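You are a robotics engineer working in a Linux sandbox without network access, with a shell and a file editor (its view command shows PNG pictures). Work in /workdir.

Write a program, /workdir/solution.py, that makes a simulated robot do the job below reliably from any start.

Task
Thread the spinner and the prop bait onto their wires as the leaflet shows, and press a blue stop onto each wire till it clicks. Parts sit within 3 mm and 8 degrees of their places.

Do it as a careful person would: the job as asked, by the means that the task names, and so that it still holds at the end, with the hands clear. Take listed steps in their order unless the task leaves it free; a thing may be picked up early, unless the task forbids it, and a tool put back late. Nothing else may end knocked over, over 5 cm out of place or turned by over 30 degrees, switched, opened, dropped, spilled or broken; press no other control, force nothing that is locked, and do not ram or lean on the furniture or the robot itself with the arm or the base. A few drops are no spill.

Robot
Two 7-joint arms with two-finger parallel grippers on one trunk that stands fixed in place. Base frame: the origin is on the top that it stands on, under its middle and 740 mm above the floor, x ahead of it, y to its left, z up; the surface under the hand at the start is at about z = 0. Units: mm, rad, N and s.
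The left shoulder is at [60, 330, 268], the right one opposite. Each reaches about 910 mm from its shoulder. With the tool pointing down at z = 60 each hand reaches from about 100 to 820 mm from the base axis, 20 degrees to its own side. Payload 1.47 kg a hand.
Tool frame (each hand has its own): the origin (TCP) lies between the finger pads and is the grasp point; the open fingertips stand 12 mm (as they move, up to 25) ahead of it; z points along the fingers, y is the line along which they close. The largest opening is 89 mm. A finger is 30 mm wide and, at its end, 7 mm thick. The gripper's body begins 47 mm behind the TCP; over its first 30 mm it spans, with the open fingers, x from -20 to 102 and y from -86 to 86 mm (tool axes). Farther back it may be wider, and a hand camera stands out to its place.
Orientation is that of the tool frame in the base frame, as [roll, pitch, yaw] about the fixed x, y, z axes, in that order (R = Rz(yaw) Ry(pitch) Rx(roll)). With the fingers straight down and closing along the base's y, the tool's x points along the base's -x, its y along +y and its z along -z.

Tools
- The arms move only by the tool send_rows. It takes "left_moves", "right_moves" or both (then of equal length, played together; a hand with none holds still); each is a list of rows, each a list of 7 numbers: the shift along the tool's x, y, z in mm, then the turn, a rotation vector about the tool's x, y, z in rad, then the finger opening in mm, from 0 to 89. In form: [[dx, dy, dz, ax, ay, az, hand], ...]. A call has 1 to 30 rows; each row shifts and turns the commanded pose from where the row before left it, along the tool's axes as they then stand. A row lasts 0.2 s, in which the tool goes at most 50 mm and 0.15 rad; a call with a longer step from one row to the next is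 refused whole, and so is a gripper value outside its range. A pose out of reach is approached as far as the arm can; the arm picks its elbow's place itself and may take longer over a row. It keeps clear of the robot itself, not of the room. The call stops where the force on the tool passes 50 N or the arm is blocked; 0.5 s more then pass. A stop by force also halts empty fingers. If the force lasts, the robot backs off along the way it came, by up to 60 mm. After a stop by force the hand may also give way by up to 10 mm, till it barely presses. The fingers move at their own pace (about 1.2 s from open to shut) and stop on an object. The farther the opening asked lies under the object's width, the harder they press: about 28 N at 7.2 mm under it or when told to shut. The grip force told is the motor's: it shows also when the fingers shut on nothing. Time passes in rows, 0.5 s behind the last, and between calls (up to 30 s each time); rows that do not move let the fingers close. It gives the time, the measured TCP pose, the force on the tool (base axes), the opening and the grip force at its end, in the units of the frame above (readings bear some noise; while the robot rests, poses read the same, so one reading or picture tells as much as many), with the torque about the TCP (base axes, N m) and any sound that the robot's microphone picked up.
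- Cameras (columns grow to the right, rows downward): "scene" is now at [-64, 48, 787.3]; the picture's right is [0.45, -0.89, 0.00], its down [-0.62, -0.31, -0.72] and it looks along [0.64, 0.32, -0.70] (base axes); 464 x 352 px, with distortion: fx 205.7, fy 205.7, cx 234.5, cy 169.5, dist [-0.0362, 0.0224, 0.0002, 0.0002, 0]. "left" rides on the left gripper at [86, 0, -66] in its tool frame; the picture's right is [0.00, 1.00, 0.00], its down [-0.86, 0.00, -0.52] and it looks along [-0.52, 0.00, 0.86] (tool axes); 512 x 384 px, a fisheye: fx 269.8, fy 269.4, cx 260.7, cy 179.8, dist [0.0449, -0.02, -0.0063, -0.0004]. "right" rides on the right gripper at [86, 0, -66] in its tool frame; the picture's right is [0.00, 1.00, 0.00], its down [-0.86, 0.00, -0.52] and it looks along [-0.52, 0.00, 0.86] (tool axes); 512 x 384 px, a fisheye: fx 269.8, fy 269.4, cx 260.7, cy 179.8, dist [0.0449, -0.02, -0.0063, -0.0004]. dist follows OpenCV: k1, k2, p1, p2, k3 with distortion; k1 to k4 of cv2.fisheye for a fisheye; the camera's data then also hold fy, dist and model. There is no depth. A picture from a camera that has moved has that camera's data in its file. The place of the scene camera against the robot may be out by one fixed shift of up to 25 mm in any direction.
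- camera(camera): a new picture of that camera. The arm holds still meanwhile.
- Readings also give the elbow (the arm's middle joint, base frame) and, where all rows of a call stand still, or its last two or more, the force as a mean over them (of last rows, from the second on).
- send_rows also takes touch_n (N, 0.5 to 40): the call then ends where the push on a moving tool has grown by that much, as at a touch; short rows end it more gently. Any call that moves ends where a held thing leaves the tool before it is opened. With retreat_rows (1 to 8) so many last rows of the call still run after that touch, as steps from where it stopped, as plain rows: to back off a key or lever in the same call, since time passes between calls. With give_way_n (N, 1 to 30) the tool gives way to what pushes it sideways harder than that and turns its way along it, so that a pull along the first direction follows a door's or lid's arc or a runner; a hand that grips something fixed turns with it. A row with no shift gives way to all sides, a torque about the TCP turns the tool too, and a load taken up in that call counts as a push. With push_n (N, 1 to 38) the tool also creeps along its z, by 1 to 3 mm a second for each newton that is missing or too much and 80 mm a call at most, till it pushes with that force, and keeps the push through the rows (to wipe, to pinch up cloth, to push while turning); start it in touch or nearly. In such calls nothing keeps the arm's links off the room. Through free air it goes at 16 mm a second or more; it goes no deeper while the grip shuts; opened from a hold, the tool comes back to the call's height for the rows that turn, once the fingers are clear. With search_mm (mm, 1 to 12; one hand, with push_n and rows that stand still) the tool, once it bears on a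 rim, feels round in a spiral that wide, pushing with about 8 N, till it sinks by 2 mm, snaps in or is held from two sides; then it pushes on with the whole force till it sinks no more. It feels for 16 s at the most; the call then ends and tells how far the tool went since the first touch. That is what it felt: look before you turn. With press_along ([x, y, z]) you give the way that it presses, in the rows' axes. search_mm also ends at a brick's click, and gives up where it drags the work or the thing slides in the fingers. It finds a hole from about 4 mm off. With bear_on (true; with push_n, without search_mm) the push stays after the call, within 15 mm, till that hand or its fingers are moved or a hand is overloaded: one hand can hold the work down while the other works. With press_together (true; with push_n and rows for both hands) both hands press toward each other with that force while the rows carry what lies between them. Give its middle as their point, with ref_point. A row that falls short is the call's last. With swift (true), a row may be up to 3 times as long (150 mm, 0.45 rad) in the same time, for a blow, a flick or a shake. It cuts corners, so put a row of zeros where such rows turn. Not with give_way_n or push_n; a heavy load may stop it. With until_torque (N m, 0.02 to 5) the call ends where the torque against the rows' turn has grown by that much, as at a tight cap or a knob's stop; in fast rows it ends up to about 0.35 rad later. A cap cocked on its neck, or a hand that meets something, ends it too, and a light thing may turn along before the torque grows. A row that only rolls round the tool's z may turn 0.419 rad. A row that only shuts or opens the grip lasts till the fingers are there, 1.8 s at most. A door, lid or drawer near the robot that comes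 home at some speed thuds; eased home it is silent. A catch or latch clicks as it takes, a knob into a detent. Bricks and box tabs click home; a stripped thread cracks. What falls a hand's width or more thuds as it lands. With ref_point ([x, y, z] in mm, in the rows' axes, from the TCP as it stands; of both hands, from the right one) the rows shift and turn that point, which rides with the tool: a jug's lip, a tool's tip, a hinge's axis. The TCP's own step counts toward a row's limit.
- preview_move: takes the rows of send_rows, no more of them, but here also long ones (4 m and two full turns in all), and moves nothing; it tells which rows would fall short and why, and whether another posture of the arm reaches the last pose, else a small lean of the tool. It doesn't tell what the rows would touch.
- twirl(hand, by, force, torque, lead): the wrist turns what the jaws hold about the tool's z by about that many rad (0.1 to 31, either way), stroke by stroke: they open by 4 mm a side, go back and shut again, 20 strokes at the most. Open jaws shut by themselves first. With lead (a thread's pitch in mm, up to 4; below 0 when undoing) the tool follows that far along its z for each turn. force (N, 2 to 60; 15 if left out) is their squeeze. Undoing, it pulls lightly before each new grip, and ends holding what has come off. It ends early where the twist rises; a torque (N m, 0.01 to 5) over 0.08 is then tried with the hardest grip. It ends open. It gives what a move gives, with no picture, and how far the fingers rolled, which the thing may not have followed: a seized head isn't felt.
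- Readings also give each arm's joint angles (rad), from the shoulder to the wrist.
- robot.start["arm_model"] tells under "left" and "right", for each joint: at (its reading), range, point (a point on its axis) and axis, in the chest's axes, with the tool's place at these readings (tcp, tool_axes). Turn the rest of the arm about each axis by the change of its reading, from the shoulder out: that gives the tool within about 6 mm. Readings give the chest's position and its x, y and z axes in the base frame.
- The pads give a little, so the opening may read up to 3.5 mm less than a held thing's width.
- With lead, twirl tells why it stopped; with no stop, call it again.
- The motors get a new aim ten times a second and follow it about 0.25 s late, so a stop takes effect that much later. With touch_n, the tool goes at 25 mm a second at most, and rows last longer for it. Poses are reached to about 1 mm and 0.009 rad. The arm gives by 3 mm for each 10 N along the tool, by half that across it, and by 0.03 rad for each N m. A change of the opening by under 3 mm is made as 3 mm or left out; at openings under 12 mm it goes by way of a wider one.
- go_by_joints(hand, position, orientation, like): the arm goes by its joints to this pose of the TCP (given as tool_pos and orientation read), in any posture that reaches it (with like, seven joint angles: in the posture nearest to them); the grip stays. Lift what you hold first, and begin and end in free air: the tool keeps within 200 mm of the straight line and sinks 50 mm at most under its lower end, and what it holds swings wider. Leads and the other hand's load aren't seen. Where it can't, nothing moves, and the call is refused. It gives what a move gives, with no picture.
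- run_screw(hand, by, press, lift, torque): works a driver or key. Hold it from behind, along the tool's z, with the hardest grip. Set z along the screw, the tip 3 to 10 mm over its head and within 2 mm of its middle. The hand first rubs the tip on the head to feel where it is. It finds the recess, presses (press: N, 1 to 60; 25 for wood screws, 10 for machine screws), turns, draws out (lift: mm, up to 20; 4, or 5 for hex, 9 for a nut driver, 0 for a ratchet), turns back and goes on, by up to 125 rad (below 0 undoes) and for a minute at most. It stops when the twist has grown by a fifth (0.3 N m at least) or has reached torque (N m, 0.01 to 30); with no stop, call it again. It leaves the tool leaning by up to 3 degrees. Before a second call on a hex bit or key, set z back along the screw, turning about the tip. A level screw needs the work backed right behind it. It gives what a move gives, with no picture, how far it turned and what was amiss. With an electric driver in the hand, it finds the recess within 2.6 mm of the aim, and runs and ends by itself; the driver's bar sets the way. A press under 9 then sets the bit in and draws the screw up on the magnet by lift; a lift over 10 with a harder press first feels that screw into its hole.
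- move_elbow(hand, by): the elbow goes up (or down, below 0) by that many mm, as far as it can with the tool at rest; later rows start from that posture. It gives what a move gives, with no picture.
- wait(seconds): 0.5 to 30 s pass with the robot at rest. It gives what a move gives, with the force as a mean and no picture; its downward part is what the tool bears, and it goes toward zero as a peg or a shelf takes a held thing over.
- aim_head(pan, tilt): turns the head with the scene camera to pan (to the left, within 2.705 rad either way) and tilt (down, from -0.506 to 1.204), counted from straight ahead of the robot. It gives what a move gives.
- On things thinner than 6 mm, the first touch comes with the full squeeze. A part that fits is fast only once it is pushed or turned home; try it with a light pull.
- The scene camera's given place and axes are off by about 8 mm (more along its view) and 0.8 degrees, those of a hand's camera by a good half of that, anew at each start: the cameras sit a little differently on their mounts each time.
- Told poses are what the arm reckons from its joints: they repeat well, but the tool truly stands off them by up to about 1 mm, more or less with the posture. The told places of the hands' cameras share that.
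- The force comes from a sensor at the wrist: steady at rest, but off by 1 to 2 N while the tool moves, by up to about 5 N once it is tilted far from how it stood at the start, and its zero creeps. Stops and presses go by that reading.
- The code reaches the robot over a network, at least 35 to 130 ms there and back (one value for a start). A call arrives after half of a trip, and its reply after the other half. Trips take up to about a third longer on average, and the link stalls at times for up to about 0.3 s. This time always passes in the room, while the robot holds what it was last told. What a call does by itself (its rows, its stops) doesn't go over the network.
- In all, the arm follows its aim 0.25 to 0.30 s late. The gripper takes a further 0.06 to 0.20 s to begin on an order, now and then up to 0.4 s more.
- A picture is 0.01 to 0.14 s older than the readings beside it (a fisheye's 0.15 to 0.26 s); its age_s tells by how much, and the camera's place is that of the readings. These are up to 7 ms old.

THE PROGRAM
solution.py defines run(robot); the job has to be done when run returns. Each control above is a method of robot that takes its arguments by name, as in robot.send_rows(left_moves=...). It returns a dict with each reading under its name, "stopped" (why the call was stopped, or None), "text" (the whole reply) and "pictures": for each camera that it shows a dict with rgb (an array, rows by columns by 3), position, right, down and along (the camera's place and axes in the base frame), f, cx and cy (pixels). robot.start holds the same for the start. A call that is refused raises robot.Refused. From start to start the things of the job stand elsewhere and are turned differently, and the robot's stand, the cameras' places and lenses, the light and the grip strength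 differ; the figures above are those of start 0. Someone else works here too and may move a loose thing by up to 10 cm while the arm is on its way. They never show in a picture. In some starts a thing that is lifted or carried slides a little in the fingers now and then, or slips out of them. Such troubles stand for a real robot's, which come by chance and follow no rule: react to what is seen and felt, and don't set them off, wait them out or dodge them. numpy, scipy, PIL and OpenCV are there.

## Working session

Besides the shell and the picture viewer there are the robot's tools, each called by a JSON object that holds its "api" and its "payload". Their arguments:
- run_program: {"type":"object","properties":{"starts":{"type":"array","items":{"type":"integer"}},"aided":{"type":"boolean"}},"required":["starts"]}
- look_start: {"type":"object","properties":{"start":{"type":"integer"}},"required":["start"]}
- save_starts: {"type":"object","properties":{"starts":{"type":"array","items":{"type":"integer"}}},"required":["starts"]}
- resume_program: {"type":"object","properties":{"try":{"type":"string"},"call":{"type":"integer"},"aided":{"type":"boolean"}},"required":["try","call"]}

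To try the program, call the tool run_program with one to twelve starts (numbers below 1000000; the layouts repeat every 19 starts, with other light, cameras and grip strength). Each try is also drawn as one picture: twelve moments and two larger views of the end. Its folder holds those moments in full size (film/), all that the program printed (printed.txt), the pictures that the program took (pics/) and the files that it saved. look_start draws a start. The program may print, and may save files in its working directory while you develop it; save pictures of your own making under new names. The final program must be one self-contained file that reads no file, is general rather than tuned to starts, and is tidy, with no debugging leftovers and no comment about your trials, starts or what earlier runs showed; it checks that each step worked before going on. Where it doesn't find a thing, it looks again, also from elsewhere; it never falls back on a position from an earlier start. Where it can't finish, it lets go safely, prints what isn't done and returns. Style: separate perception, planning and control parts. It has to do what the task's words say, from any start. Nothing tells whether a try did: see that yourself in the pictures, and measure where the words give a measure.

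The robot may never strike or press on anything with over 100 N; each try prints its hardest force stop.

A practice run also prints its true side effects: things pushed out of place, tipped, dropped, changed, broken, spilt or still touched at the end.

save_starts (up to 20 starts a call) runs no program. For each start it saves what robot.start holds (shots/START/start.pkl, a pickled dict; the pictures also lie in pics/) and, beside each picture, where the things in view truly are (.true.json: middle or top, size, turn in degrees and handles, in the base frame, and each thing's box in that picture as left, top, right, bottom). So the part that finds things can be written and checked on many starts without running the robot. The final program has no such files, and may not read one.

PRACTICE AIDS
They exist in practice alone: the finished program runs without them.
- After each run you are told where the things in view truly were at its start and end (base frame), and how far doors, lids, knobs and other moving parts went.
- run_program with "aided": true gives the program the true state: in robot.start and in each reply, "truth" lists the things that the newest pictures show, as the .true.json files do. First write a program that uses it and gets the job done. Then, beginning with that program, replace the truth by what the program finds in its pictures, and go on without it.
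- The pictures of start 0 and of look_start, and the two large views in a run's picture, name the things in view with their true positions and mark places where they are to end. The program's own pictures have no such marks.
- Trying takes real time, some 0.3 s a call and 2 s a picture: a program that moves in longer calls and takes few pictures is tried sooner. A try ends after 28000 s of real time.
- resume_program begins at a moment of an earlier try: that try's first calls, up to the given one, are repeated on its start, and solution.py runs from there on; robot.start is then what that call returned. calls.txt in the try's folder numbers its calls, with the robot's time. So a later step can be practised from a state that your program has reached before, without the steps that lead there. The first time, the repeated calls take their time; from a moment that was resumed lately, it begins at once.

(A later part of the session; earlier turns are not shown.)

View /workdir/tmp/a.png

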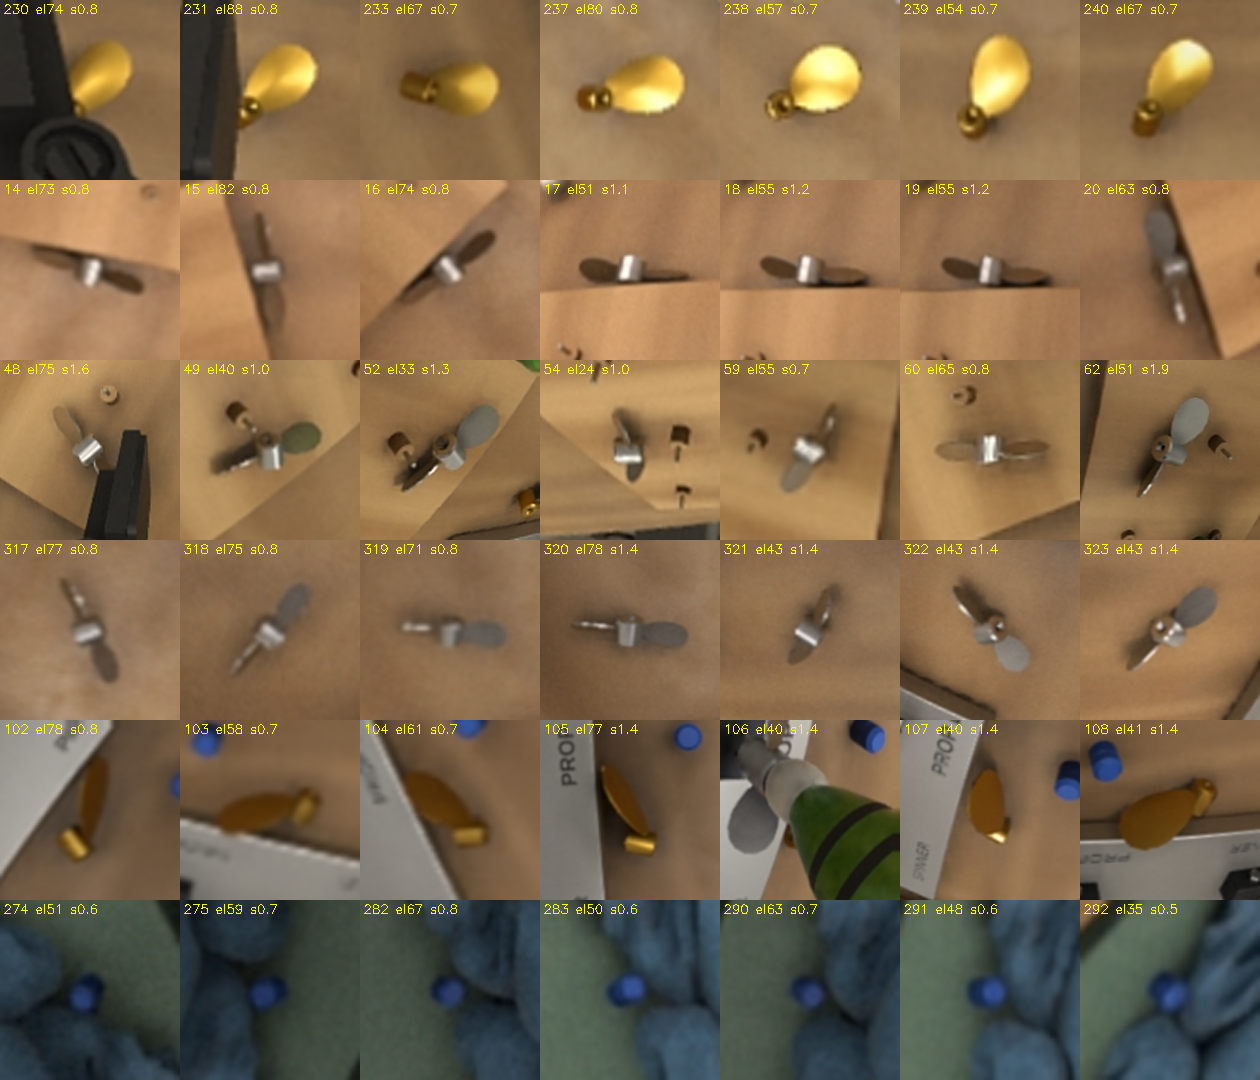

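```bash
cd /workdir; ls; wc -l src/*.py; ls tmp/INJECT; ls runs | tail -20
```

```text
__pycache__
datalib.py
dev.py
dset.py
explib.py
hooks.py
mont.py
mont2.py
pics
rl.py
runs
shots
solution.py
src
start0
tmp
tools_truth.py
view.py
   116 src/a_geometry.py
    26 src/b_camera.py
    58 src/c_hand.py
   132 src/d_things.py
   170 src/d_zfixtures.py
   175 src/e_view.py
   157 src/f_fit.py
    59 src/g_plan.py
   430 src/h_find.py
    75 src/k_kinematics.py
    62 src/l_space.py
   456 src/m_planner.py
   125 src/p_arm.py
   519 src/q_job.py
  2560 total
tmp/INJECT
017_start5
018_start0
018_start3
018_start4
019_start3
020_start3
021_start0
021_start1
021_start12
021_start4
021_start6
021_start7
022_start10
022_start11
022_start12
022_start13
022_start16
022_start17
022_start7
022_start8
```

```bash
cd /workdir; cat src/a_geometry.py src/b_camera.py src/c_hand.py src/d_things.py
```

```text
"""Threads a spinner and a prop bait onto the two wires of their holder and caps both wires.

The file has five parts: geometry, the models of the parts, perception, planning and control.
Lengths are in mm, angles in rad, forces in N; places are in the robot's base frame.
"""
import itertools
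import math
from dataclasses import dataclass, field, replace
from functools import cached_property

import cv2
import numpy as np
from scipy import ndimage
from scipy.optimize import least_squares
from scipy.spatial import ConvexHull, Delaunay, cKDTree
from scipy.spatial.transform import Rotation

# ======================================================================================
# Geometry
# ======================================================================================

UP = np.array([0.0, 0.0, 1.0])


def unit(v):
    v = np.asarray(v, float)
    return v / np.maximum(np.linalg.norm(v, axis=-1, keepdims=True), 1e-12)


def norm(v):
    return float(np.linalg.norm(v))


def wrap(angle, period=2 * math.pi):
    return (angle + period / 2) % period - period / 2


def heading(azimuth):
    return np.array([math.cos(azimuth), math.sin(azimuth), 0.0])


def azimuth_of(v):
    return math.atan2(v[1], v[0])


def angle_between(a, b):
    return math.acos(float(np.clip(unit(a) @ unit(b), -1, 1)))


def turn(rotvec):
    return cv2.Rodrigues(np.asarray(rotvec, float))[0]


def rotvec_of(matrix):
    return Rotation.from_matrix(matrix).as_rotvec()


def roll_pitch_yaw(R):
    yaw = math.atan2(R[1, 0], R[0, 0])
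    rest = turn(-yaw * UP) @ R
    return [math.atan2(-rest[1, 2], rest[1, 1]), math.atan2(-rest[2, 0], rest[0, 0]), yaw]


def turn_onto(a, b):
    """The least turn that takes direction a to direction b."""
    axis = np.cross(a, b)
    if norm(axis) < 1e-9:
        return np.eye(3) if np.dot(a, b) > 0 else turn(frame_along(a)[:, 0] * math.pi)
    return turn(unit(axis) * angle_between(a, b))


def frame_along(z, hint=(1.0, 0.0, 0.0)):
    """Axes whose third is z and whose first lies as near to the hint as it can."""
    z = unit(z)
    x = np.asarray(hint, float) - z * (z @ hint)
    if norm(x) < 1e-3:
        x = np.cross(z, [0.0, 1.0, 0.0]) if abs(z[1]) < 0.9 else np.cross(z, UP)
    x = unit(x)
    return np.column_stack([x, np.cross(z, x), z])


def tool_axes(azimuth, lean):
    """Tool axes with level jaws, the fingers leaning toward the azimuth and the camera on that side."""
    h = heading(azimuth)
    z = h * math.sin(lean) - UP * math.cos(lean)
    x = h * math.cos(lean) + UP * math.sin(lean)
    return np.column_stack([x, np.cross(z, x), z])


@dataclass(frozen=True)
class Pose:
    p: np.ndarray
    R: np.ndarray

    def __matmul__(self, other):
        return Pose(self.p + self.R @ other.p, self.R @ other.R)

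    def inverse(self):
        return Pose(-self.R.T @ self.p, self.R.T)

    def apply(self, points):
        return np.asarray(points) @ self.R.T + self.p

    def local(self, points):
        return (np.asarray(points) - self.p) @ self.R

    def shifted(self, by):
        return Pose(self.p + by, self.R)

    def toward(self, other, share):
        return Pose(self.p + (other.p - self.p) * share,
                    self.R @ turn(rotvec_of(self.R.T @ other.R) * share))

    def gap(self, other):
        """Distance and angle to another pose."""
        return norm(other.p - self.p), norm(rotvec_of(self.R.T @ other.R))


@dataclass(frozen=True)
class Lens:
    """OpenCV's fisheye model."""
    focal: np.ndarray
    centre: np.ndarray
    dist: np.ndarray

    def _radius(self, theta):
        t2 = theta * theta
        k = self.dist
        return theta * (1 + t2 * (k[0] + t2 * (k[1] + t2 * (k[2] + t2 * k[3]))))

    def project(self, points):
        off_axis = np.maximum(np.hypot(points[..., 0], points[..., 1]), 1e-9)
        theta = np.arctan2(off_axis, points[..., 2])
        radius = self._radius(np.minimum(theta, 1.25)) + 3 * np.maximum(theta - 1.25, 0)
        return points[..., :2] * (radius / off_axis)[..., None] * self.focal + self.centre

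    def rays(self, pixels):
        xy = (np.asarray(pixels, float) - self.centre) / self.focal
        radius = np.maximum(np.linalg.norm(xy, axis=-1), 1e-9)
        theta = np.linspace(0, 1.25, 800)
        theta = np.interp(radius, self._radius(theta), theta)
        return np.concatenate([xy * (np.sin(theta) / radius)[..., None], np.cos(theta)[..., None]], -1)

# ======================================================================================
# Models of the hand and of the things
# ======================================================================================

CAMERA_PITCH = 0.544
CAMERA_MOUNT = Pose(np.array([86.7, 0.0, -66.65]),
                    turn([0.0, -CAMERA_PITCH, 0.0]) @ turn([0.0, 0.0, math.pi / 2]))
PAD_HALF_WIDTH = 15.0


def tip_reach(opening):
    """How far the fingertips stand ahead of the TCP: they ride on 55 mm links."""
    return math.sqrt(55.0 ** 2 - (opening / 2 - 9.6) ** 2) - 30.0


def finger_boxes(opening):
    """Both fingers with their links, as (low corner, high corner) in the tool frame."""
    y, tip = opening / 2, tip_reach(opening)
    side = [((-15, y, tip - 40), (15, y + 7, tip - 0.7)),
            ((-9, y, tip - 40), (9, y + 14, tip - 11)),
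            ((-13, y, tip - 58), (13, y + 30, tip - 38)),
            ((-13, 0, -75), (13, min(y + 53, 86), tip - 56))]
    mirrored = [((lo[0], -hi[1], lo[2]), (hi[0], -lo[1], hi[2])) for lo, hi in side]
    return np.array(side + mirrored, float)


def finger_outline(opening):
    """Points on the fingers' outline as the hand's camera sees it, and the outline's directions there."""
    y, tip = opening / 2, tip_reach(opening)
    lines = [((10, y, tip - 1.7), (-11, y, tip - 1.7), 8), ((-15, y, tip - 4), (-15, y, tip - 30), 8),
             ((15, y + 6, tip - 2.3), (15, y + 3, tip - 2.3), 3), ((15, y + 7, tip - 9), (15, y + 7, tip - 2), 4)]
    if opening < 60:
        lines.append(((7, y + 14, tip - 27), (7, y + 14, tip - 20), 4))
    points, directions = [], []
    for side, (a, b, count) in itertools.product((1, -1), lines):
        a, b = np.multiply(a, [1, side, 1]), np.multiply(b, [1, side, 1])
        points.append(np.linspace(a, b, count))
        directions.append(np.tile(unit(b - a) * side, (count, 1)))
    return np.vstack(points), np.vstack(directions)


PALM_BOXES = np.array([((-22, -56, -77), (22, 56, -47)),
                       ((-38, -56, -185), (40, 56, -77)),
                       ((-58, -24, -119), (-30, 24, -78)),
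                       ((40, -8, -125), (80, 8, -85)),
                       ((70, -18, -102), (112, 18, -62))], float)


def box_corners(boxes):
    pick = np.array(list(itertools.product((0, 1), repeat=3)))
    return boxes[:, pick, np.arange(3)]


def box_distance(points, boxes):
    """Each point's signed distance from the nearest box."""
    out = np.abs(points[..., None, :] - boxes.mean(1)) - (boxes[:, 1] - boxes[:, 0]) / 2
    return (np.linalg.norm(np.maximum(out, 0), axis=-1) + np.minimum(out.max(-1), 0)).min(-1)


def lathe(*profile, around=18):
    """Points on a body of revolution about z, from (height, radius) pairs."""
    a = np.linspace(0, 2 * math.pi, around, endpoint=False)
    return np.vstack([np.column_stack([r * np.cos(a), r * np.sin(a), np.full(around, z)]) for z, r in profile])


def leaf(root, tip, width, twist=0.0, taper=0.0, bulge=0.0):
    """Points on an oval blade from its root to its tip."""
    along = (np.array(tip, float) - root) / 2
    across = turn(unit(along) * twist) @ [0.0, width / 2, 0.0]
    normal = unit(np.cross(along, across))
    a = np.linspace(0, 2 * math.pi, 24, endpoint=False)[:, None]
    rim = np.cos(a) * along + np.sin(a) * (1 + taper * np.cos(a)) * across
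    return np.vstack([rim, 0.6 * rim[::2] + bulge * normal]) + root + along


@dataclass(frozen=True, eq=False)
class Kind:
    """A kind of part. Its frame has z along the bore, upward as threaded, with the origin at the foot."""
    name: str
    colour: str
    pieces: tuple               # convex pieces in the part's colour
    height: float
    grip_heights: tuple         # where the pads may take it, the best place first
    grip_width: float
    marks: tuple = ()           # convex pieces that are white, grey or black
    mouths: tuple = (1, -1)     # the ends at which the bore can be seen: top, foot
    either_way_up: bool = False
    yaw_period: float = 0.0     # 0 where the turn about the bore cannot be seen
    winged: bool = False        # the jaws must close across the part's x
    usual_match: float = 0.86   # how well its outline can be expected to fit
    rest_tilts: tuple = (0, 0)  # about the part's y, when it rests on a flat top foot down, and foot up

    @cached_property
    def outline(self):
        return np.vstack(self.pieces + self.marks)

    @cached_property
    def middle(self):
        return (self.outline.min(0) + self.outline.max(0)) / 2

    @cached_property
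    def radius(self):
        return float(np.linalg.norm(self.outline - self.middle, axis=1).max())

    @cached_property
    def colour_centre(self):
        """The middle of what shows in the part's colour."""
        sizes = [ConvexHull(piece, qhull_options="QJ").area for piece in self.pieces]
        return np.average([piece.mean(0) for piece in self.pieces], axis=0, weights=sizes)

    @cached_property
    def skin(self):
        """Points about 2 mm apart all over the part."""
        points = [self.outline]
        for piece in self.pieces + self.marks:
            corners = piece[ConvexHull(piece, qhull_options="QJ").simplices]
            shares = np.random.default_rng(0).dirichlet(np.ones(3), 40)
            points.append((shares @ corners).reshape(-1, 3))
        points = np.vstack(points)
        return points[np.unique(np.round(points / 1.8), axis=0, return_index=True)[1]]


def bead(name, colour, radius):
    shape = lathe(*[(7 + z, radius * math.sqrt(1 - (z / 9.4) ** 2)) for z in (-7, -5, -2.6, 0, 2.6, 5, 7)])
    return Kind(name, colour, (shape,), 14, (7,), 14.2, either_way_up=True)


MOUTH_RADIUS = 2.4
HUB = lathe((0, 5.5), (12, 5.5))
RED_BEAD = bead("red bead", "red", 7.1)
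WHITE_BEAD = bead("white bead", "plain", 7.5)
STOP = Kind("stop", "blue", (lathe((0, 5.9), (11.5, 5.9), (13.2, 5.3), (14, 4.2)),), 14, (7, 9.5), 12.1, mouths=(-1,))
BULLET = Kind("bullet weight", "brass", (lathe((0, 6.8), (2, 7.2), (14, 7.2), (21, 6.4), (27, 4.9)),),
              27, (12, 17), 14)
HEAD = Kind("head", "yellow", (lathe((0, 11.2), (2, 12.4), (12, 12.5), (17, 11.2), (21.5, 8.8), (25, 5.5)),),
            25, (10, 13, 15.5, 18), 25.2, yaw_period=math.pi,
            marks=tuple(lathe((12, 4), (13.4, 3.6), around=10)[:, [0, 2, 1]] * [1, s, 1] + 10.5 * UP for s in (1, -1)))
BODY = Kind("striped body", "green",
            (lathe((0, 5.5), (8, 8.3), (19, 11.2), (30, 12.5), (42, 12.5), (47, 11.6), (48, 10.3)),), 48, (32, 38), 24.2)
SKIRT = Kind("skirt", "orange", (lathe((0, 12.8), (12, 12.0), (22, 10.0), (30, 7.6)),), 42, (36,), 14.4,
             marks=(lathe((30, 6.3), (42, 6.3)),), mouths=(), usual_match=0.7)
BLADE = Kind("spinner blade", "brass", (HUB, leaf((5.5, 0, 10), (34, 0, -17.5), 24, taper=0.18, bulge=1.5)),
             12, (6,), 10.5, yaw_period=2 * math.pi, winged=True, rest_tilts=(-0.40, -0.77))
PROPELLER = Kind("propeller", "plain", (HUB,) + tuple(leaf((5 * s, 0, 6), (27.3 * s, 0, 6), 13.5, 0.55 * s * s, 0.1)
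                                                    for s in (1, -1)),
                 12, (7,), 10.5, either_way_up=True, yaw_period=math.pi, winged=True)
KINDS = (RED_BEAD, WHITE_BEAD, STOP, BULLET, HEAD, BODY, SKIRT, BLADE, PROPELLER)


@dataclass(frozen=True, eq=False)
class Part:
    """A part as it was seen: its pose, how much of its outline the pictures bear out, and the fit's cost."""
    kind: Kind
    pose: Pose
    match: float = 1.0
    cost: float = 0.0

    @property
    def middle(self):
        return self.pose.apply(self.kind.middle)

    @property
    def axis(self):
        return self.pose.R[:, 2]

    @cached_property
    def skin(self):
        return self.pose.apply(self.kind.skin)

    @property
    def upright(self):
        return (abs(self.axis[2]) if self.kind.either_way_up else self.axis[2]) > 0.6

    @property
    def inverted(self):
        return self.axis[2] < -0.6 and not self.kind.either_way_up

    @property
    def yaw(self):
        return azimuth_of(self.pose.R[:, 0])

    @property
    def flipped(self):
        return self.pose @ Pose(self.kind.height * UP, turn([math.pi, 0, 0]))

    @property
    def both_ways(self):
        """The poses in which the part may count as the right way up."""
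        return (self.pose, self.flipped) if self.kind.either_way_up else (self.pose,)
```

```bash
cd /workdir; cat src/d_zfixtures.py src/e_view.py src/f_fit.py src/g_plan.py
```

```text
def grid_points(xs, ys, zs):
    return np.stack(np.meshgrid(xs, ys, zs), -1).reshape(-1, 3).astype(float)


def slab_points(half_length, half_width, top, cell=2.5):
    return grid_points(np.linspace(-half_length, half_length, int(2 * half_length / cell) + 1),
                       np.linspace(-half_width, half_width, int(2 * half_width / cell) + 1), [top])


@dataclass(frozen=True)
class Wire:
    name: str
    offset: float       # along the holder
    tip: float


SPINNER, PROP_BAIT = WIRES = Wire("spinner", -50, 162), Wire("prop bait", 50, 176)
STEPS = ((PROPELLER, PROP_BAIT), (SKIRT, SPINNER), (WHITE_BEAD, PROP_BAIT), (BULLET, SPINNER), (BODY, PROP_BAIT),
         (RED_BEAD, SPINNER), (RED_BEAD, PROP_BAIT), (BLADE, SPINNER), (HEAD, PROP_BAIT), (WHITE_BEAD, SPINNER),
         (PROPELLER, PROP_BAIT), (STOP, SPINNER), (STOP, PROP_BAIT))
STOP_DEPTH = 7.0        # how far a stop reaches down over its wire's tip


@dataclass(frozen=True)
class Holder:
    """The wires' plate. Its x runs from the spinner's wire to the prop bait's; the labels lie toward -y."""
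    pose: Pose
    HALF = (90.0, 40.0)
    TOP = 14.0
    SEAT = 40.0

    @property
    def yaw(self):
        return azimuth_of(self.pose.R[:, 0])

    def on_wire(self, wire, z):
        return self.pose.apply([wire.offset, 0.0, 0.0]) + np.multiply.outer(z, UP)

    def covers(self, places, margin=0.0):
        return (np.abs(self.pose.local(places)[..., :2]) < np.add(self.HALF, margin)).all(-1)

    @property
    def faces(self):
        corners = np.array([(1, 1, 0), (-1, 1, 0), (-1, -1, 0), (1, -1, 0)]) * [self.HALF[0] + 1.5, self.HALF[1] + 1.5, 0]
        return [self.pose.apply(corners + z * UP) for z in (0, self.TOP / 2, self.TOP)]

    def wire_points(self, wire):
        return self.on_wire(wire, np.arange(self.SEAT - 10, wire.tip + 1, 2.0))

    @property
    def points(self):
        clamps = [slab_points(13, 10, z) + [wire.offset, 0, 0] for wire in WIRES for z in (22, 30)]
        return self.pose.apply(np.vstack([slab_points(*self.HALF, self.TOP)] + clamps))


@dataclass(frozen=True)
class Board:
    """A parts board, x along its length. Each pin is listed as x, y and the greatest height of its boss."""
    pose: Pose
    pins: tuple
    HALF = (125.0, 62.5)
    TOP = 12.0
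    PIN_LENGTH = 8.0
    PATTERNS = (((-95, 30, 5), (-95, -30, 5), (-33, 12, 22), (30.5, 30, 5), (30.5, -30, 5), (94, 30, 5), (94, -30, 5)),
                ((-95, 30, 5), (-95, -30, 5), (93, 30, 5), (93, -30, 5), (-29, 0, 8), (32, 0, 8)))

    def covers(self, places, margin=0.0):
        return (np.abs(self.pose.local(places)[..., :2]) < np.add(self.HALF, margin)).all(-1)

    def pin_places(self, z):
        return self.pose.apply(np.array([(x, y, z) for x, y, _ in self.pins], float))

    def bosses_under(self, place):
        """The heights of the bosses within a part's reach of this place."""
        near = np.linalg.norm(self.pin_places(0)[:, :2] - place[:2], axis=1) < 6
        return [boss for (_, _, boss), is_near in zip(self.pins, near) if is_near]

    @property
    def points(self):
        pins = [lathe(*[(self.TOP + z, 4.0 if z <= boss else 0.8) for z in np.arange(1, boss + self.PIN_LENGTH + 1, 2)],
                      around=8) + [x, y, 0] for x, y, boss in self.pins]
        return self.pose.apply(np.vstack([slab_points(*self.HALF, self.TOP)] + pins))


@dataclass(frozen=True)
class OtherBoard:
    """A board of another job, full of brass spacers that could pass for parts of this one."""
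    pose: Pose
    HALF = (114.0, 51.0)

    def covers(self, places):
        return (np.abs(self.pose.local(places)[..., :2]) < self.HALF).all(-1)

    @property
    def points(self):
        x, y = self.HALF
        return self.pose.apply(np.vstack([slab_points(x, y, Board.TOP)] + [
            slab_points(x - 12, y - 14, z, 5.0) for z in (28, 45, 62)]))


@dataclass(frozen=True)
class Leaflet:
    """The standing leaflet. The origin is the middle of its front edge, and y leads in under it."""
    pose: Pose
    HALF_WIDTH = 210.0
    RIDGE = (141.0, 265.0)

    @property
    def faces(self):
        w, (depth, height) = self.HALF_WIDTH + 4, self.RIDGE
        slopes = [[(-w, y, 0), (w, y, 0), (w, depth, height), (-w, depth, height)] for y in (-3, 195)]
        return [self.pose.apply(np.array(corners, float)) for corners in slopes + [
            [(-w, -3, 0), (w, -3, 0), (w, 195, 0), (-w, 195, 0)]]]

    @property
    def points(self):
        x, share, _ = grid_points(np.arange(-self.HALF_WIDTH, self.HALF_WIDTH + 1, 4), np.linspace(0, 1, 76), [0]).T
        return self.pose.apply(np.column_stack([x, share * self.RIDGE[0], share * self.RIDGE[1]]))


@dataclass
class Scene:
    """All that is known to be on the bench."""
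    holder: Holder
    boards: list
    other_board: OtherBoard
    leaflet: Leaflet
    clutter: np.ndarray                             # points on things that have no part in the job
    footprints: np.ndarray = None
    loose: list = field(default_factory=list)       # parts that wait to be threaded
    stacks: dict = field(default_factory=lambda: {wire: [] for wire in WIRES})      # parts in the holder's frame

    def ground(self, places):
        return np.max([top.TOP * top.covers(places) for top in self.boards + [self.holder]], 0)

    def stack_top(self, wire):
        return Holder.SEAT + sum(part.kind.height for part in self.stacks[wire])

    def seat(self, kind, wire):
        """The height at which the foot of the wire's next part comes to rest."""
        return wire.tip - STOP_DEPTH if kind is STOP else self.stack_top(wire)

    def seated(self, kind, wire, yaw):
        return Part(kind, Pose(self.holder.on_wire(wire, self.seat(kind, wire)), turn(UP * yaw)))

    def stack(self, wire, part):
        self.stacks[wire].append(replace(part, pose=self.holder.pose.inverse() @ part.pose))

    def mark_out(self):
        """Notes where the job's things stand, for there the bench is sure to be."""
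        self.footprints = np.vstack([thing.points for thing in self.boards + [self.holder]]
                                    + [part.skin for part in self.loose])

    def well_on_bench(self, places):
        middle = (self.footprints.min(0) + self.footprints.max(0)) / 2
        return Delaunay((middle + 0.85 * (self.footprints - middle))[:, :2]).find_simplex(places[:, :2]) >= 0

    def threaded(self, wires=WIRES):
        return [replace(part, pose=self.holder.pose @ part.pose) for wire in wires for part in self.stacks[wire]]

    def obstacles(self, but=None):
        """Points on everything but one part."""
        things = [self.holder, self.leaflet, self.other_board] + self.boards
        points = [thing.points for thing in things if thing] + [self.clutter]
        points += [self.holder.wire_points(wire) for wire in WIRES]
        points += [part.skin for part in self.loose if part is not but]
        points += [self.holder.pose.apply(part.skin) for wire in WIRES for part in self.stacks[wire] if part is not but]
        return np.vstack(points)


# ======================================================================================
# Perception
# ======================================================================================

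WOOD = np.array([1.24, 1.0, 0.73])
WOOD_CHROMA = np.array([0.075, 0.082])
# For each colour: its hue about the wood's chroma, the hue's tolerance, and how far from the wood it lies.
COLOURS = {"red": (-0.27, 0.28, 0.24), "orange": (0.27, 0.28, 0.17), "brass": (1.40, 0.95, 0.085),
           "yellow": (1.62, 0.40, 0.14), "green": (2.50, 0.45, 0.16), "blue": (-2.05, 0.45, 0.26),
           "plain": (-2.32, 0.60, 0.075)}


def ramp(x, zero, one):
    return np.clip((x - zero) / (one - zero), 0, 1)


def sample(image, pixels):
    """Bilinear samples at (..., 2) pixels; zero outside the picture."""
    flat = np.asarray(pixels, np.float32).reshape(-1, 2)
    grid = np.resize(flat, (len(flat) // 512 + 1, 512, 2))
    values = cv2.remap(image, grid, None, cv2.INTER_LINEAR)
    return values.reshape((-1,) + image.shape[2:])[:len(flat)].reshape(np.shape(pixels)[:-1] + image.shape[2:])


def disc(diameter):
    size = int(diameter) // 2 * 2 + 1
    return cv2.getStructuringElement(cv2.MORPH_ELLIPSE, (size, size))


@dataclass
class Eye:
    """The hand's camera: its seat in the tool frame, and the gains that undo its colour cast."""
    mount: Pose = CAMERA_MOUNT
    gains: np.ndarray = field(default_factory=lambda: np.ones(3))

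    def balance(self, views):
        """Sets the gains so that the bench, which fills the warmer half of the pictures, takes the colour WOOD."""
        pixels = np.vstack([view.raw[20:200:4, 60:-60:4].reshape(-1, 3) for view in views]).astype(float)
        pixels = pixels[pixels[:, 1] > 30]
        cast = np.log(pixels[:, [0, 2]].clip(1) / pixels[:, 1:2])
        warmth = cast[:, 0] - cast[:, 1]
        mode = np.median(cast[warmth > np.median(warmth)], 0)
        for _ in range(4):
            mode = np.median(cast[np.linalg.norm(cast - mode, axis=1) < 0.12], 0)
        self.gains = WOOD / np.exp([mode[0], 0, mode[1]])


class View:
    """One picture of the hand's camera, with the maps that are worked out from it."""

    def __init__(self, picture, tool, opening, eye):
        self.picture = picture
        self.raw = np.asarray(picture["rgb"])
        self.lens = Lens(np.array([picture["f"], picture["fy"]]), np.array([picture["cx"], picture["cy"]]),
                         np.array(picture["dist"]))
        self.tool = tool
        self.opening = opening
        self.eye = eye
        self._members = {}

    def afresh(self):
        """The same view without the maps that were worked out before the camera was known."""
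        return View(self.picture, self.tool, self.opening, self.eye)

    @property
    def camera(self):
        return self.tool @ self.eye.mount

    def project(self, points):
        return self.lens.project(self.camera.local(points))

    def rays(self, pixels):
        return self.lens.rays(pixels) @ self.camera.R.T

    def on_level(self, pixels, z):
        """Where the rays of these pixels meet the level z."""
        rays, origin = self.rays(pixels), self.camera.p
        return origin + rays * ((z - origin[2]) / np.minimum(rays[..., 2], -0.05))[..., None]

    def scale(self, point):
        """Pixels to a mm at this point."""
        return float(self.lens.focal[0] / norm(point - self.camera.p))

    def sees(self, points):
        return sample(self.clear, self.project(points)) > 0.9

    def shadow(self, faces):
        """1 on the pixels that show any of these flat faces, each given by its corners."""
        mask = np.zeros(self.raw.shape[:2], np.float32)
        for corners in faces:
            rim = np.vstack([np.linspace(a, b, 24) for a, b in zip(corners, np.roll(corners, -1, 0))])
            cv2.fillPoly(mask, [np.round(self.project(rim) * 8).astype(np.int32)], 1, shift=3)
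        return mask

    def outline_mask(self, shapes):
        """1 on the pixels within the convex outline of any of these sets of points."""
        mask = np.zeros(self.raw.shape[:2], np.float32)
        for points in shapes:
            cv2.fillConvexPoly(mask, cv2.convexHull(np.round(self.project(points) * 8).astype(np.int32)), 1, shift=3)
        return mask

    @cached_property
    def clear(self):
        """1 where the picture shows the room, 0 on the hand and in the lens's dark corners."""
        boxes = np.concatenate([finger_boxes(self.opening), PALM_BOXES[:1]])
        mask = 1 - self.outline_mask(self.tool.apply(box_corners(boxes)))
        rows, columns = np.indices(mask.shape)
        mask[np.hypot(columns - self.lens.centre[0], rows - self.lens.centre[1]) > 1.04 * self.lens.focal[0]] = 0
        return cv2.erode(mask, disc(3), borderValue=0)

    @cached_property
    def rgb(self):
        return cv2.GaussianBlur(self.raw.astype(np.float32), (0, 0), 0.6) * self.eye.gains.astype(np.float32)

    @cached_property
    def root_rgb(self):
        """In this, an edge in the shade counts about as much as one in the light."""
        return np.sqrt(self.rgb)

    @cached_property
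    def grey(self):
        return self.rgb.mean(2)

    @cached_property
    def light(self):
        return np.log(self.grey + 8)

    @cached_property
    def ink(self):
        """Thin dark marks."""
        return ramp(cv2.morphologyEx(self.light, cv2.MORPH_BLACKHAT, disc(7)), 0.08, 0.4)

    @cached_property
    def warmth(self):
        """Red less blue: high on wood, nil on grey things however bright."""
        return self.rgb[..., 0] - self.rgb[..., 2]

    @cached_property
    def chroma(self):
        return -np.diff(self.rgb, axis=2) / (self.rgb.sum(2, keepdims=True) + 12)

    @cached_property
    def glints(self):
        """The patches that outshine their surroundings, numbered."""
        around = cv2.medianBlur(self.grey.clip(0, 255).astype(np.uint8), 61) + 8.0
        bright = (self.grey > 1.35 * around) | (self.raw[..., 1] > 225)
        return cv2.connectedComponents(bright.astype(np.uint8))[1].astype(np.float32)

    def _with_glints(self, share):
        """Adds the glints that the colour runs round."""
        rims = cv2.dilate(self.glints, disc(7)).astype(int) * (self.glints == 0)
        ringed = np.bincount(rims.ravel(), share.ravel(), int(self.glints.max()) + 1) > 0.3 * np.bincount(
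            rims.ravel(), None, int(self.glints.max()) + 1)
        ringed[0] = False
        return cv2.morphologyEx(np.maximum(share, ringed[self.glints.astype(int)]), cv2.MORPH_CLOSE, disc(5))

    def member(self, colour):
        """For each pixel, the share that has this colour."""
        if colour not in self._members:
            hue, tolerance, full = COLOURS[colour]
            offset = self.chroma - WOOD_CHROMA
            size = np.linalg.norm(offset, axis=2)
            off_hue = np.abs(wrap(np.arctan2(offset[..., 1], offset[..., 0]) - hue))
            share = ramp(size, 0.25 * full, full) * ramp(off_hue, 1.25 * tolerance, 0.75 * tolerance)
            if colour == "plain":
                share *= ramp(size, 0.2, 0.15)
            if colour == "blue":
                share *= ramp(size, 0.12, 0.16)
            share = share.astype(np.float32)
            if colour in ("brass", "yellow", "green"):
                share = cv2.morphologyEx(self._with_glints(share), cv2.MORPH_OPEN, disc(5))
            self._members[colour] = share.astype(np.float32)
        return self._members[colour]


SWELL_DOUBT = 0.8      # pixels by which blur and light may swell or shrink an outline


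def coverage(outline, pixels, blur, swell=0.0):
    """For each pixel, the share that the convex hull of the outline's points covers, swollen by so many pixels."""
    hull = cv2.convexHull(outline.astype(np.float32))[:, 0]
    if len(hull) < 3:
        return np.zeros(len(pixels), np.float32)
    sides = np.roll(hull, -1, 0) - hull
    normals = (sides[:, ::-1] * [1, -1] / np.maximum(np.hypot(*sides.T), 1e-6)[:, None]).astype(np.float32)
    outside = (normals @ pixels.T - (normals * hull).sum(1)[:, None]).max(0)
    return 0.5 - 0.5 * np.tanh((outside - float(swell)) / blur)


class Patch:
    """The piece of a view round one part, to be compared with the part's outline in some pose."""

    MOUTH = lathe((0, 2.1), around=8)

    def __init__(self, view, kind, middle, hidden=None, margin=4.0):
        self.view, self.kind, self.camera = view, kind, view.camera
        self.scale = view.scale(middle)
        radius = (kind.radius + margin) * self.scale + 3
        step = 1 if radius < 36 else 2
        offsets = np.arange(-int(radius), int(radius) + 1, step)
        grid = np.stack(np.meshgrid(offsets, offsets), -1).reshape(-1, 2)
        grid = (grid[np.hypot(*grid.T) < radius] + np.round(view.project(middle))).astype(np.float32)
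        shown = sample(view.clear if hidden is None else view.clear * (1 - hidden), grid) > 0.9
        self.pixels = grid[shown]
        self.colour = sample(view.member(kind.colour), self.pixels)
        self.plain = sample(view.member("plain"), self.pixels)
        self.weight = step / math.sqrt(0.09 * kind.radius * self.scale)
        self.blur = 0.6 + 0.3 * step

    @cached_property
    def spots(self):
        """Dark spots of a bore's size well inside the part's colour."""
        light = np.log(self.view.rgb.max(2) + 8)
        darkness = cv2.morphologyEx(light, cv2.MORPH_BLACKHAT, disc(max(5, 6 * self.scale)))
        solid = cv2.morphologyEx(self.view.member(self.kind.colour), cv2.MORPH_CLOSE, disc(5 * self.scale))
        inner = cv2.erode(solid, disc(max(3, 3.5 * self.scale)))
        return sample(ramp(darkness, 0.06, 0.25) * inner, self.pixels)

    def _cover(self, seat, points, blur, swell=0.0):
        return coverage(self.view.lens.project(seat.apply(points)), self.pixels, blur, swell)

    def render(self, pose, blur, swell=0.0):
        """What the part covers in its own colour, and what its marks cover."""
        seat = self.camera.inverse() @ pose
        body = np.max([self._cover(seat, piece, blur, swell) for piece in self.kind.pieces], 0)
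        marks = np.zeros_like(body)
        for mark in self.kind.marks:
            cover = self._cover(seat, mark, blur)
            facing = unit(seat.R @ (mark.mean(0) - self.kind.colour_centre)) @ -unit(seat.apply(mark.mean(0)))
            marks = np.maximum(marks, cover * (1 - body * ramp(facing, 0.1, -0.3)))
        return body * (1 - marks), marks

    def mouths(self, pose):
        seat = self.camera.inverse() @ pose
        shown = np.zeros(len(self.pixels), np.float32)
        for end in self.kind.mouths:
            facing = ramp(-end * seat.R[:, 2] @ unit(seat.p), 0.3, 0.6)
            if facing > 0:
                shown += facing * self._cover(seat, self.MOUTH + UP * (self.kind.height / 2 + end * (
                    self.kind.height / 2 - 0.5)), 1.0)
        return shown

    def misfit(self, pose, blur=1.0, swell=0.0):
        body, marks = self.render(pose, self.blur * blur, swell)
        rows = [body - self.colour]
        if self.kind.marks:
            rows.append(0.7 * (marks - self.plain))
        if self.kind.mouths and self.scale > 0.95:
            rows.append(1.5 * (self.mouths(pose) - self.spots))
        return np.concatenate(rows) * self.weight

    def agreement(self, pose):
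        """Pixels that both outline and picture give to the part, and pixels that either does."""
        body, marks = self.render(pose, self.blur)
        near = self.render(pose, 4.0)[0] > 0.12
        seen = np.minimum(self.colour * near, 1 - marks)
        return np.array([np.minimum(body, seen).sum(), np.maximum(body, seen).sum()]) * self.weight ** 2


def descend(residuals, size, steps, rounds):
    """Damped Gauss-Newton from zero; gives the parameters and the sum of squares."""
    x = np.zeros(size)
    r = residuals(x)
    for _ in range(rounds):
        J = np.column_stack([(residuals(x + d) - r) / h for d, h in zip(np.diag(steps), steps)])
        step = -np.linalg.solve(J.T @ J + np.diag(1e-3 / steps ** 2), J.T @ r)
        for share in (1.6, 0.8, 0.25):
            trial = residuals(x + share * step)
            if trial @ trial < r @ r:
                break
        else:
            break
        x, r = x + share * step, trial
        if (np.abs(share * step) < 0.3 * steps).all():
            break
    return x, float(r @ r)


def refine(kind, patches, guess, shift_doubt, turn_doubt, axes=np.eye(3), rounds=6):
    """Fits a part's pose to the patches. The doubts say how far it may leave the guess along and about the axes."""
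    middle = guess.apply(kind.middle)
    doubt = np.concatenate([shift_doubt, turn_doubt, [SWELL_DOUBT]])
    free = np.flatnonzero(doubt > 0)
    steps = np.repeat([0.15, 0.015, 0.15], [3, 3, 1])[free]

    def pose_of(x):
        change = np.zeros(7)
        change[free] = x
        R = turn(axes @ change[3:6]) @ guess.R
        return Pose(middle + axes @ change[:3] - R @ kind.middle, R)

    x = np.zeros(len(free))
    for blur, count in ((2.0, 2), (1.0, rounds)):
        def residuals(dx):
            pose = pose_of(x + dx)
            misfits = [patch.misfit(pose, blur, (x + dx)[-1]) for patch in patches]
            return np.concatenate(misfits + [(x + dx) / doubt[free]])
        dx, cost = descend(residuals, len(free), steps, count)
        x = x + dx
    pose = pose_of(x)
    both, either = np.sum([patch.agreement(pose) for patch in patches], 0)
    return Part(kind, pose, float(both / max(either, 1e-6)), cost)


def resting_axes(kind):
    """The ways in which a part may rest on a level top, each as a list of axes at different turns."""
    def turns(R, period):
        yaws = np.arange(0, period - 0.01, math.pi / 8) if period else [0.0]
        return [turn(UP * yaw) @ R for yaw in yaws]

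    ways = {"standing": turns(turn([0, kind.rest_tilts[0], 0]), kind.yaw_period),
            "lying": turns(turn([math.pi / 2, 0, 0]), math.pi if kind.either_way_up else 2 * math.pi)}
    if not kind.either_way_up:
        ways["inverted"] = turns(turn([math.pi, 0, 0]) @ turn([0, kind.rest_tilts[1], 0]), kind.yaw_period)
    return ways


def fit_resting(kind, patches, centre, rounds=6):
    """The best of a part's resting poses, with the middle of its colour near the centre."""
    fits = []
    for way, choices in resting_axes(kind).items():
        guesses = [Pose(centre - R @ kind.colour_centre, R) for R in choices]
        guesses.sort(key=lambda pose: sum(np.square(patch.misfit(pose, 1.5)).sum() for patch in patches))
        lying = way == "lying"
        lean = 0.2 if kind.winged else 0.03
        for guess in guesses[:2 if lying or kind.winged else 1]:
            doubt = (0.06, 0, 1.0) if lying and not kind.winged else (lean, lean, 1.0 if kind.yaw_period else 0)
            fit = refine(kind, patches, guess, (20, 20, 8), doubt, frame_along(UP, guess.R[:, 0]), rounds)
            fits.append(replace(fit, cost=fit.cost if way == "standing" else 1.15 * fit.cost + 3))
    return min(fits, key=lambda fit: fit.cost)


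def flat_pose(place, yaw):
    return Pose(np.array([place[0], place[1], 0.0]), turn(UP * yaw))


def rim_boxes(half_length, half_width, inner, outer):
    """Four boxes that frame a rectangle, from so far outside its edge to so far."""
    a, b = half_length, half_width
    return [(-a, a, b + inner, b + outer), (-a, a, -b - outer, -b - inner),
            (a + inner, a + outer, -b, b), (-a - outer, -a - inner, -b, b)]


class Plan:
    """The bench seen from straight above, put together from views, on a square grid."""

    def __init__(self, views, centre, half_size, cell):
        self.views, self.cell = views, cell
        ticks = np.arange(-half_size, half_size + cell / 2, cell)
        self.places = np.stack(np.meshgrid(ticks + centre[0], ticks + centre[1]), -1)

    def layer(self, image_of, z):
        """The mean, over the views that show it, of some map of theirs at the level z."""
        points = np.dstack([self.places, np.full(self.places.shape[:2], z)])
        total, weight = 0.0, 1e-3
        for view in self.views:
            pixels = view.project(points)
            steepness = unit(view.camera.p - points)[..., 2]
            share = (sample(view.clear, pixels) > 0.9) * ramp(steepness, 0.45, 0.9)
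            total, weight = total + share * sample(image_of(view).astype(np.float32), pixels), weight + share
        return (total / weight).astype(np.float32)

    def _stencil(self, terms, yaw):
        reach = max(math.hypot(max(abs(box[0]), abs(box[1])), max(abs(box[2]), abs(box[3])))
                    for _, boxes in terms for box in boxes)
        ticks = np.arange(-math.ceil(reach / self.cell), math.ceil(reach / self.cell) + 1) * self.cell
        x, y = np.moveaxis(np.stack(np.meshgrid(ticks, ticks), -1) @ turn(UP * yaw)[:2, :2], -1, 0)
        stencil = np.zeros(x.shape, np.float32)
        for weight, boxes in terms:
            inside = np.any([(x >= a) & (x < b) & (y >= c) & (y < d) for a, b, c, d in boxes], 0)
            stencil += weight * inside / inside.sum()
        return stencil

    def placements(self, pattern, yaws, count=1, apart=0.0):
        """The best places of a pattern as (score, pose). It lists layers, each with weighted sets of boxes."""
        best, best_yaw = np.full(self.places.shape[:2], -np.inf), np.zeros(self.places.shape[:2])
        for yaw in yaws:
            score = sum(cv2.filter2D(layer, -1, self._stencil(terms, yaw), borderType=cv2.BORDER_CONSTANT)
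                        for layer, terms in pattern)
            best_yaw[score > best] = yaw
            best = np.maximum(best, score)
        found = []
        for _ in range(count):
            cell = np.unravel_index(np.argmax(best), best.shape)
            pose = flat_pose(self.places[cell], best_yaw[cell])
            found.append((float(best[cell]), pose))
            local = np.abs((self.places - pose.p[:2]) @ pose.R[:2, :2])
            best[(local < apart).all(-1)] = -np.inf
        return found
```

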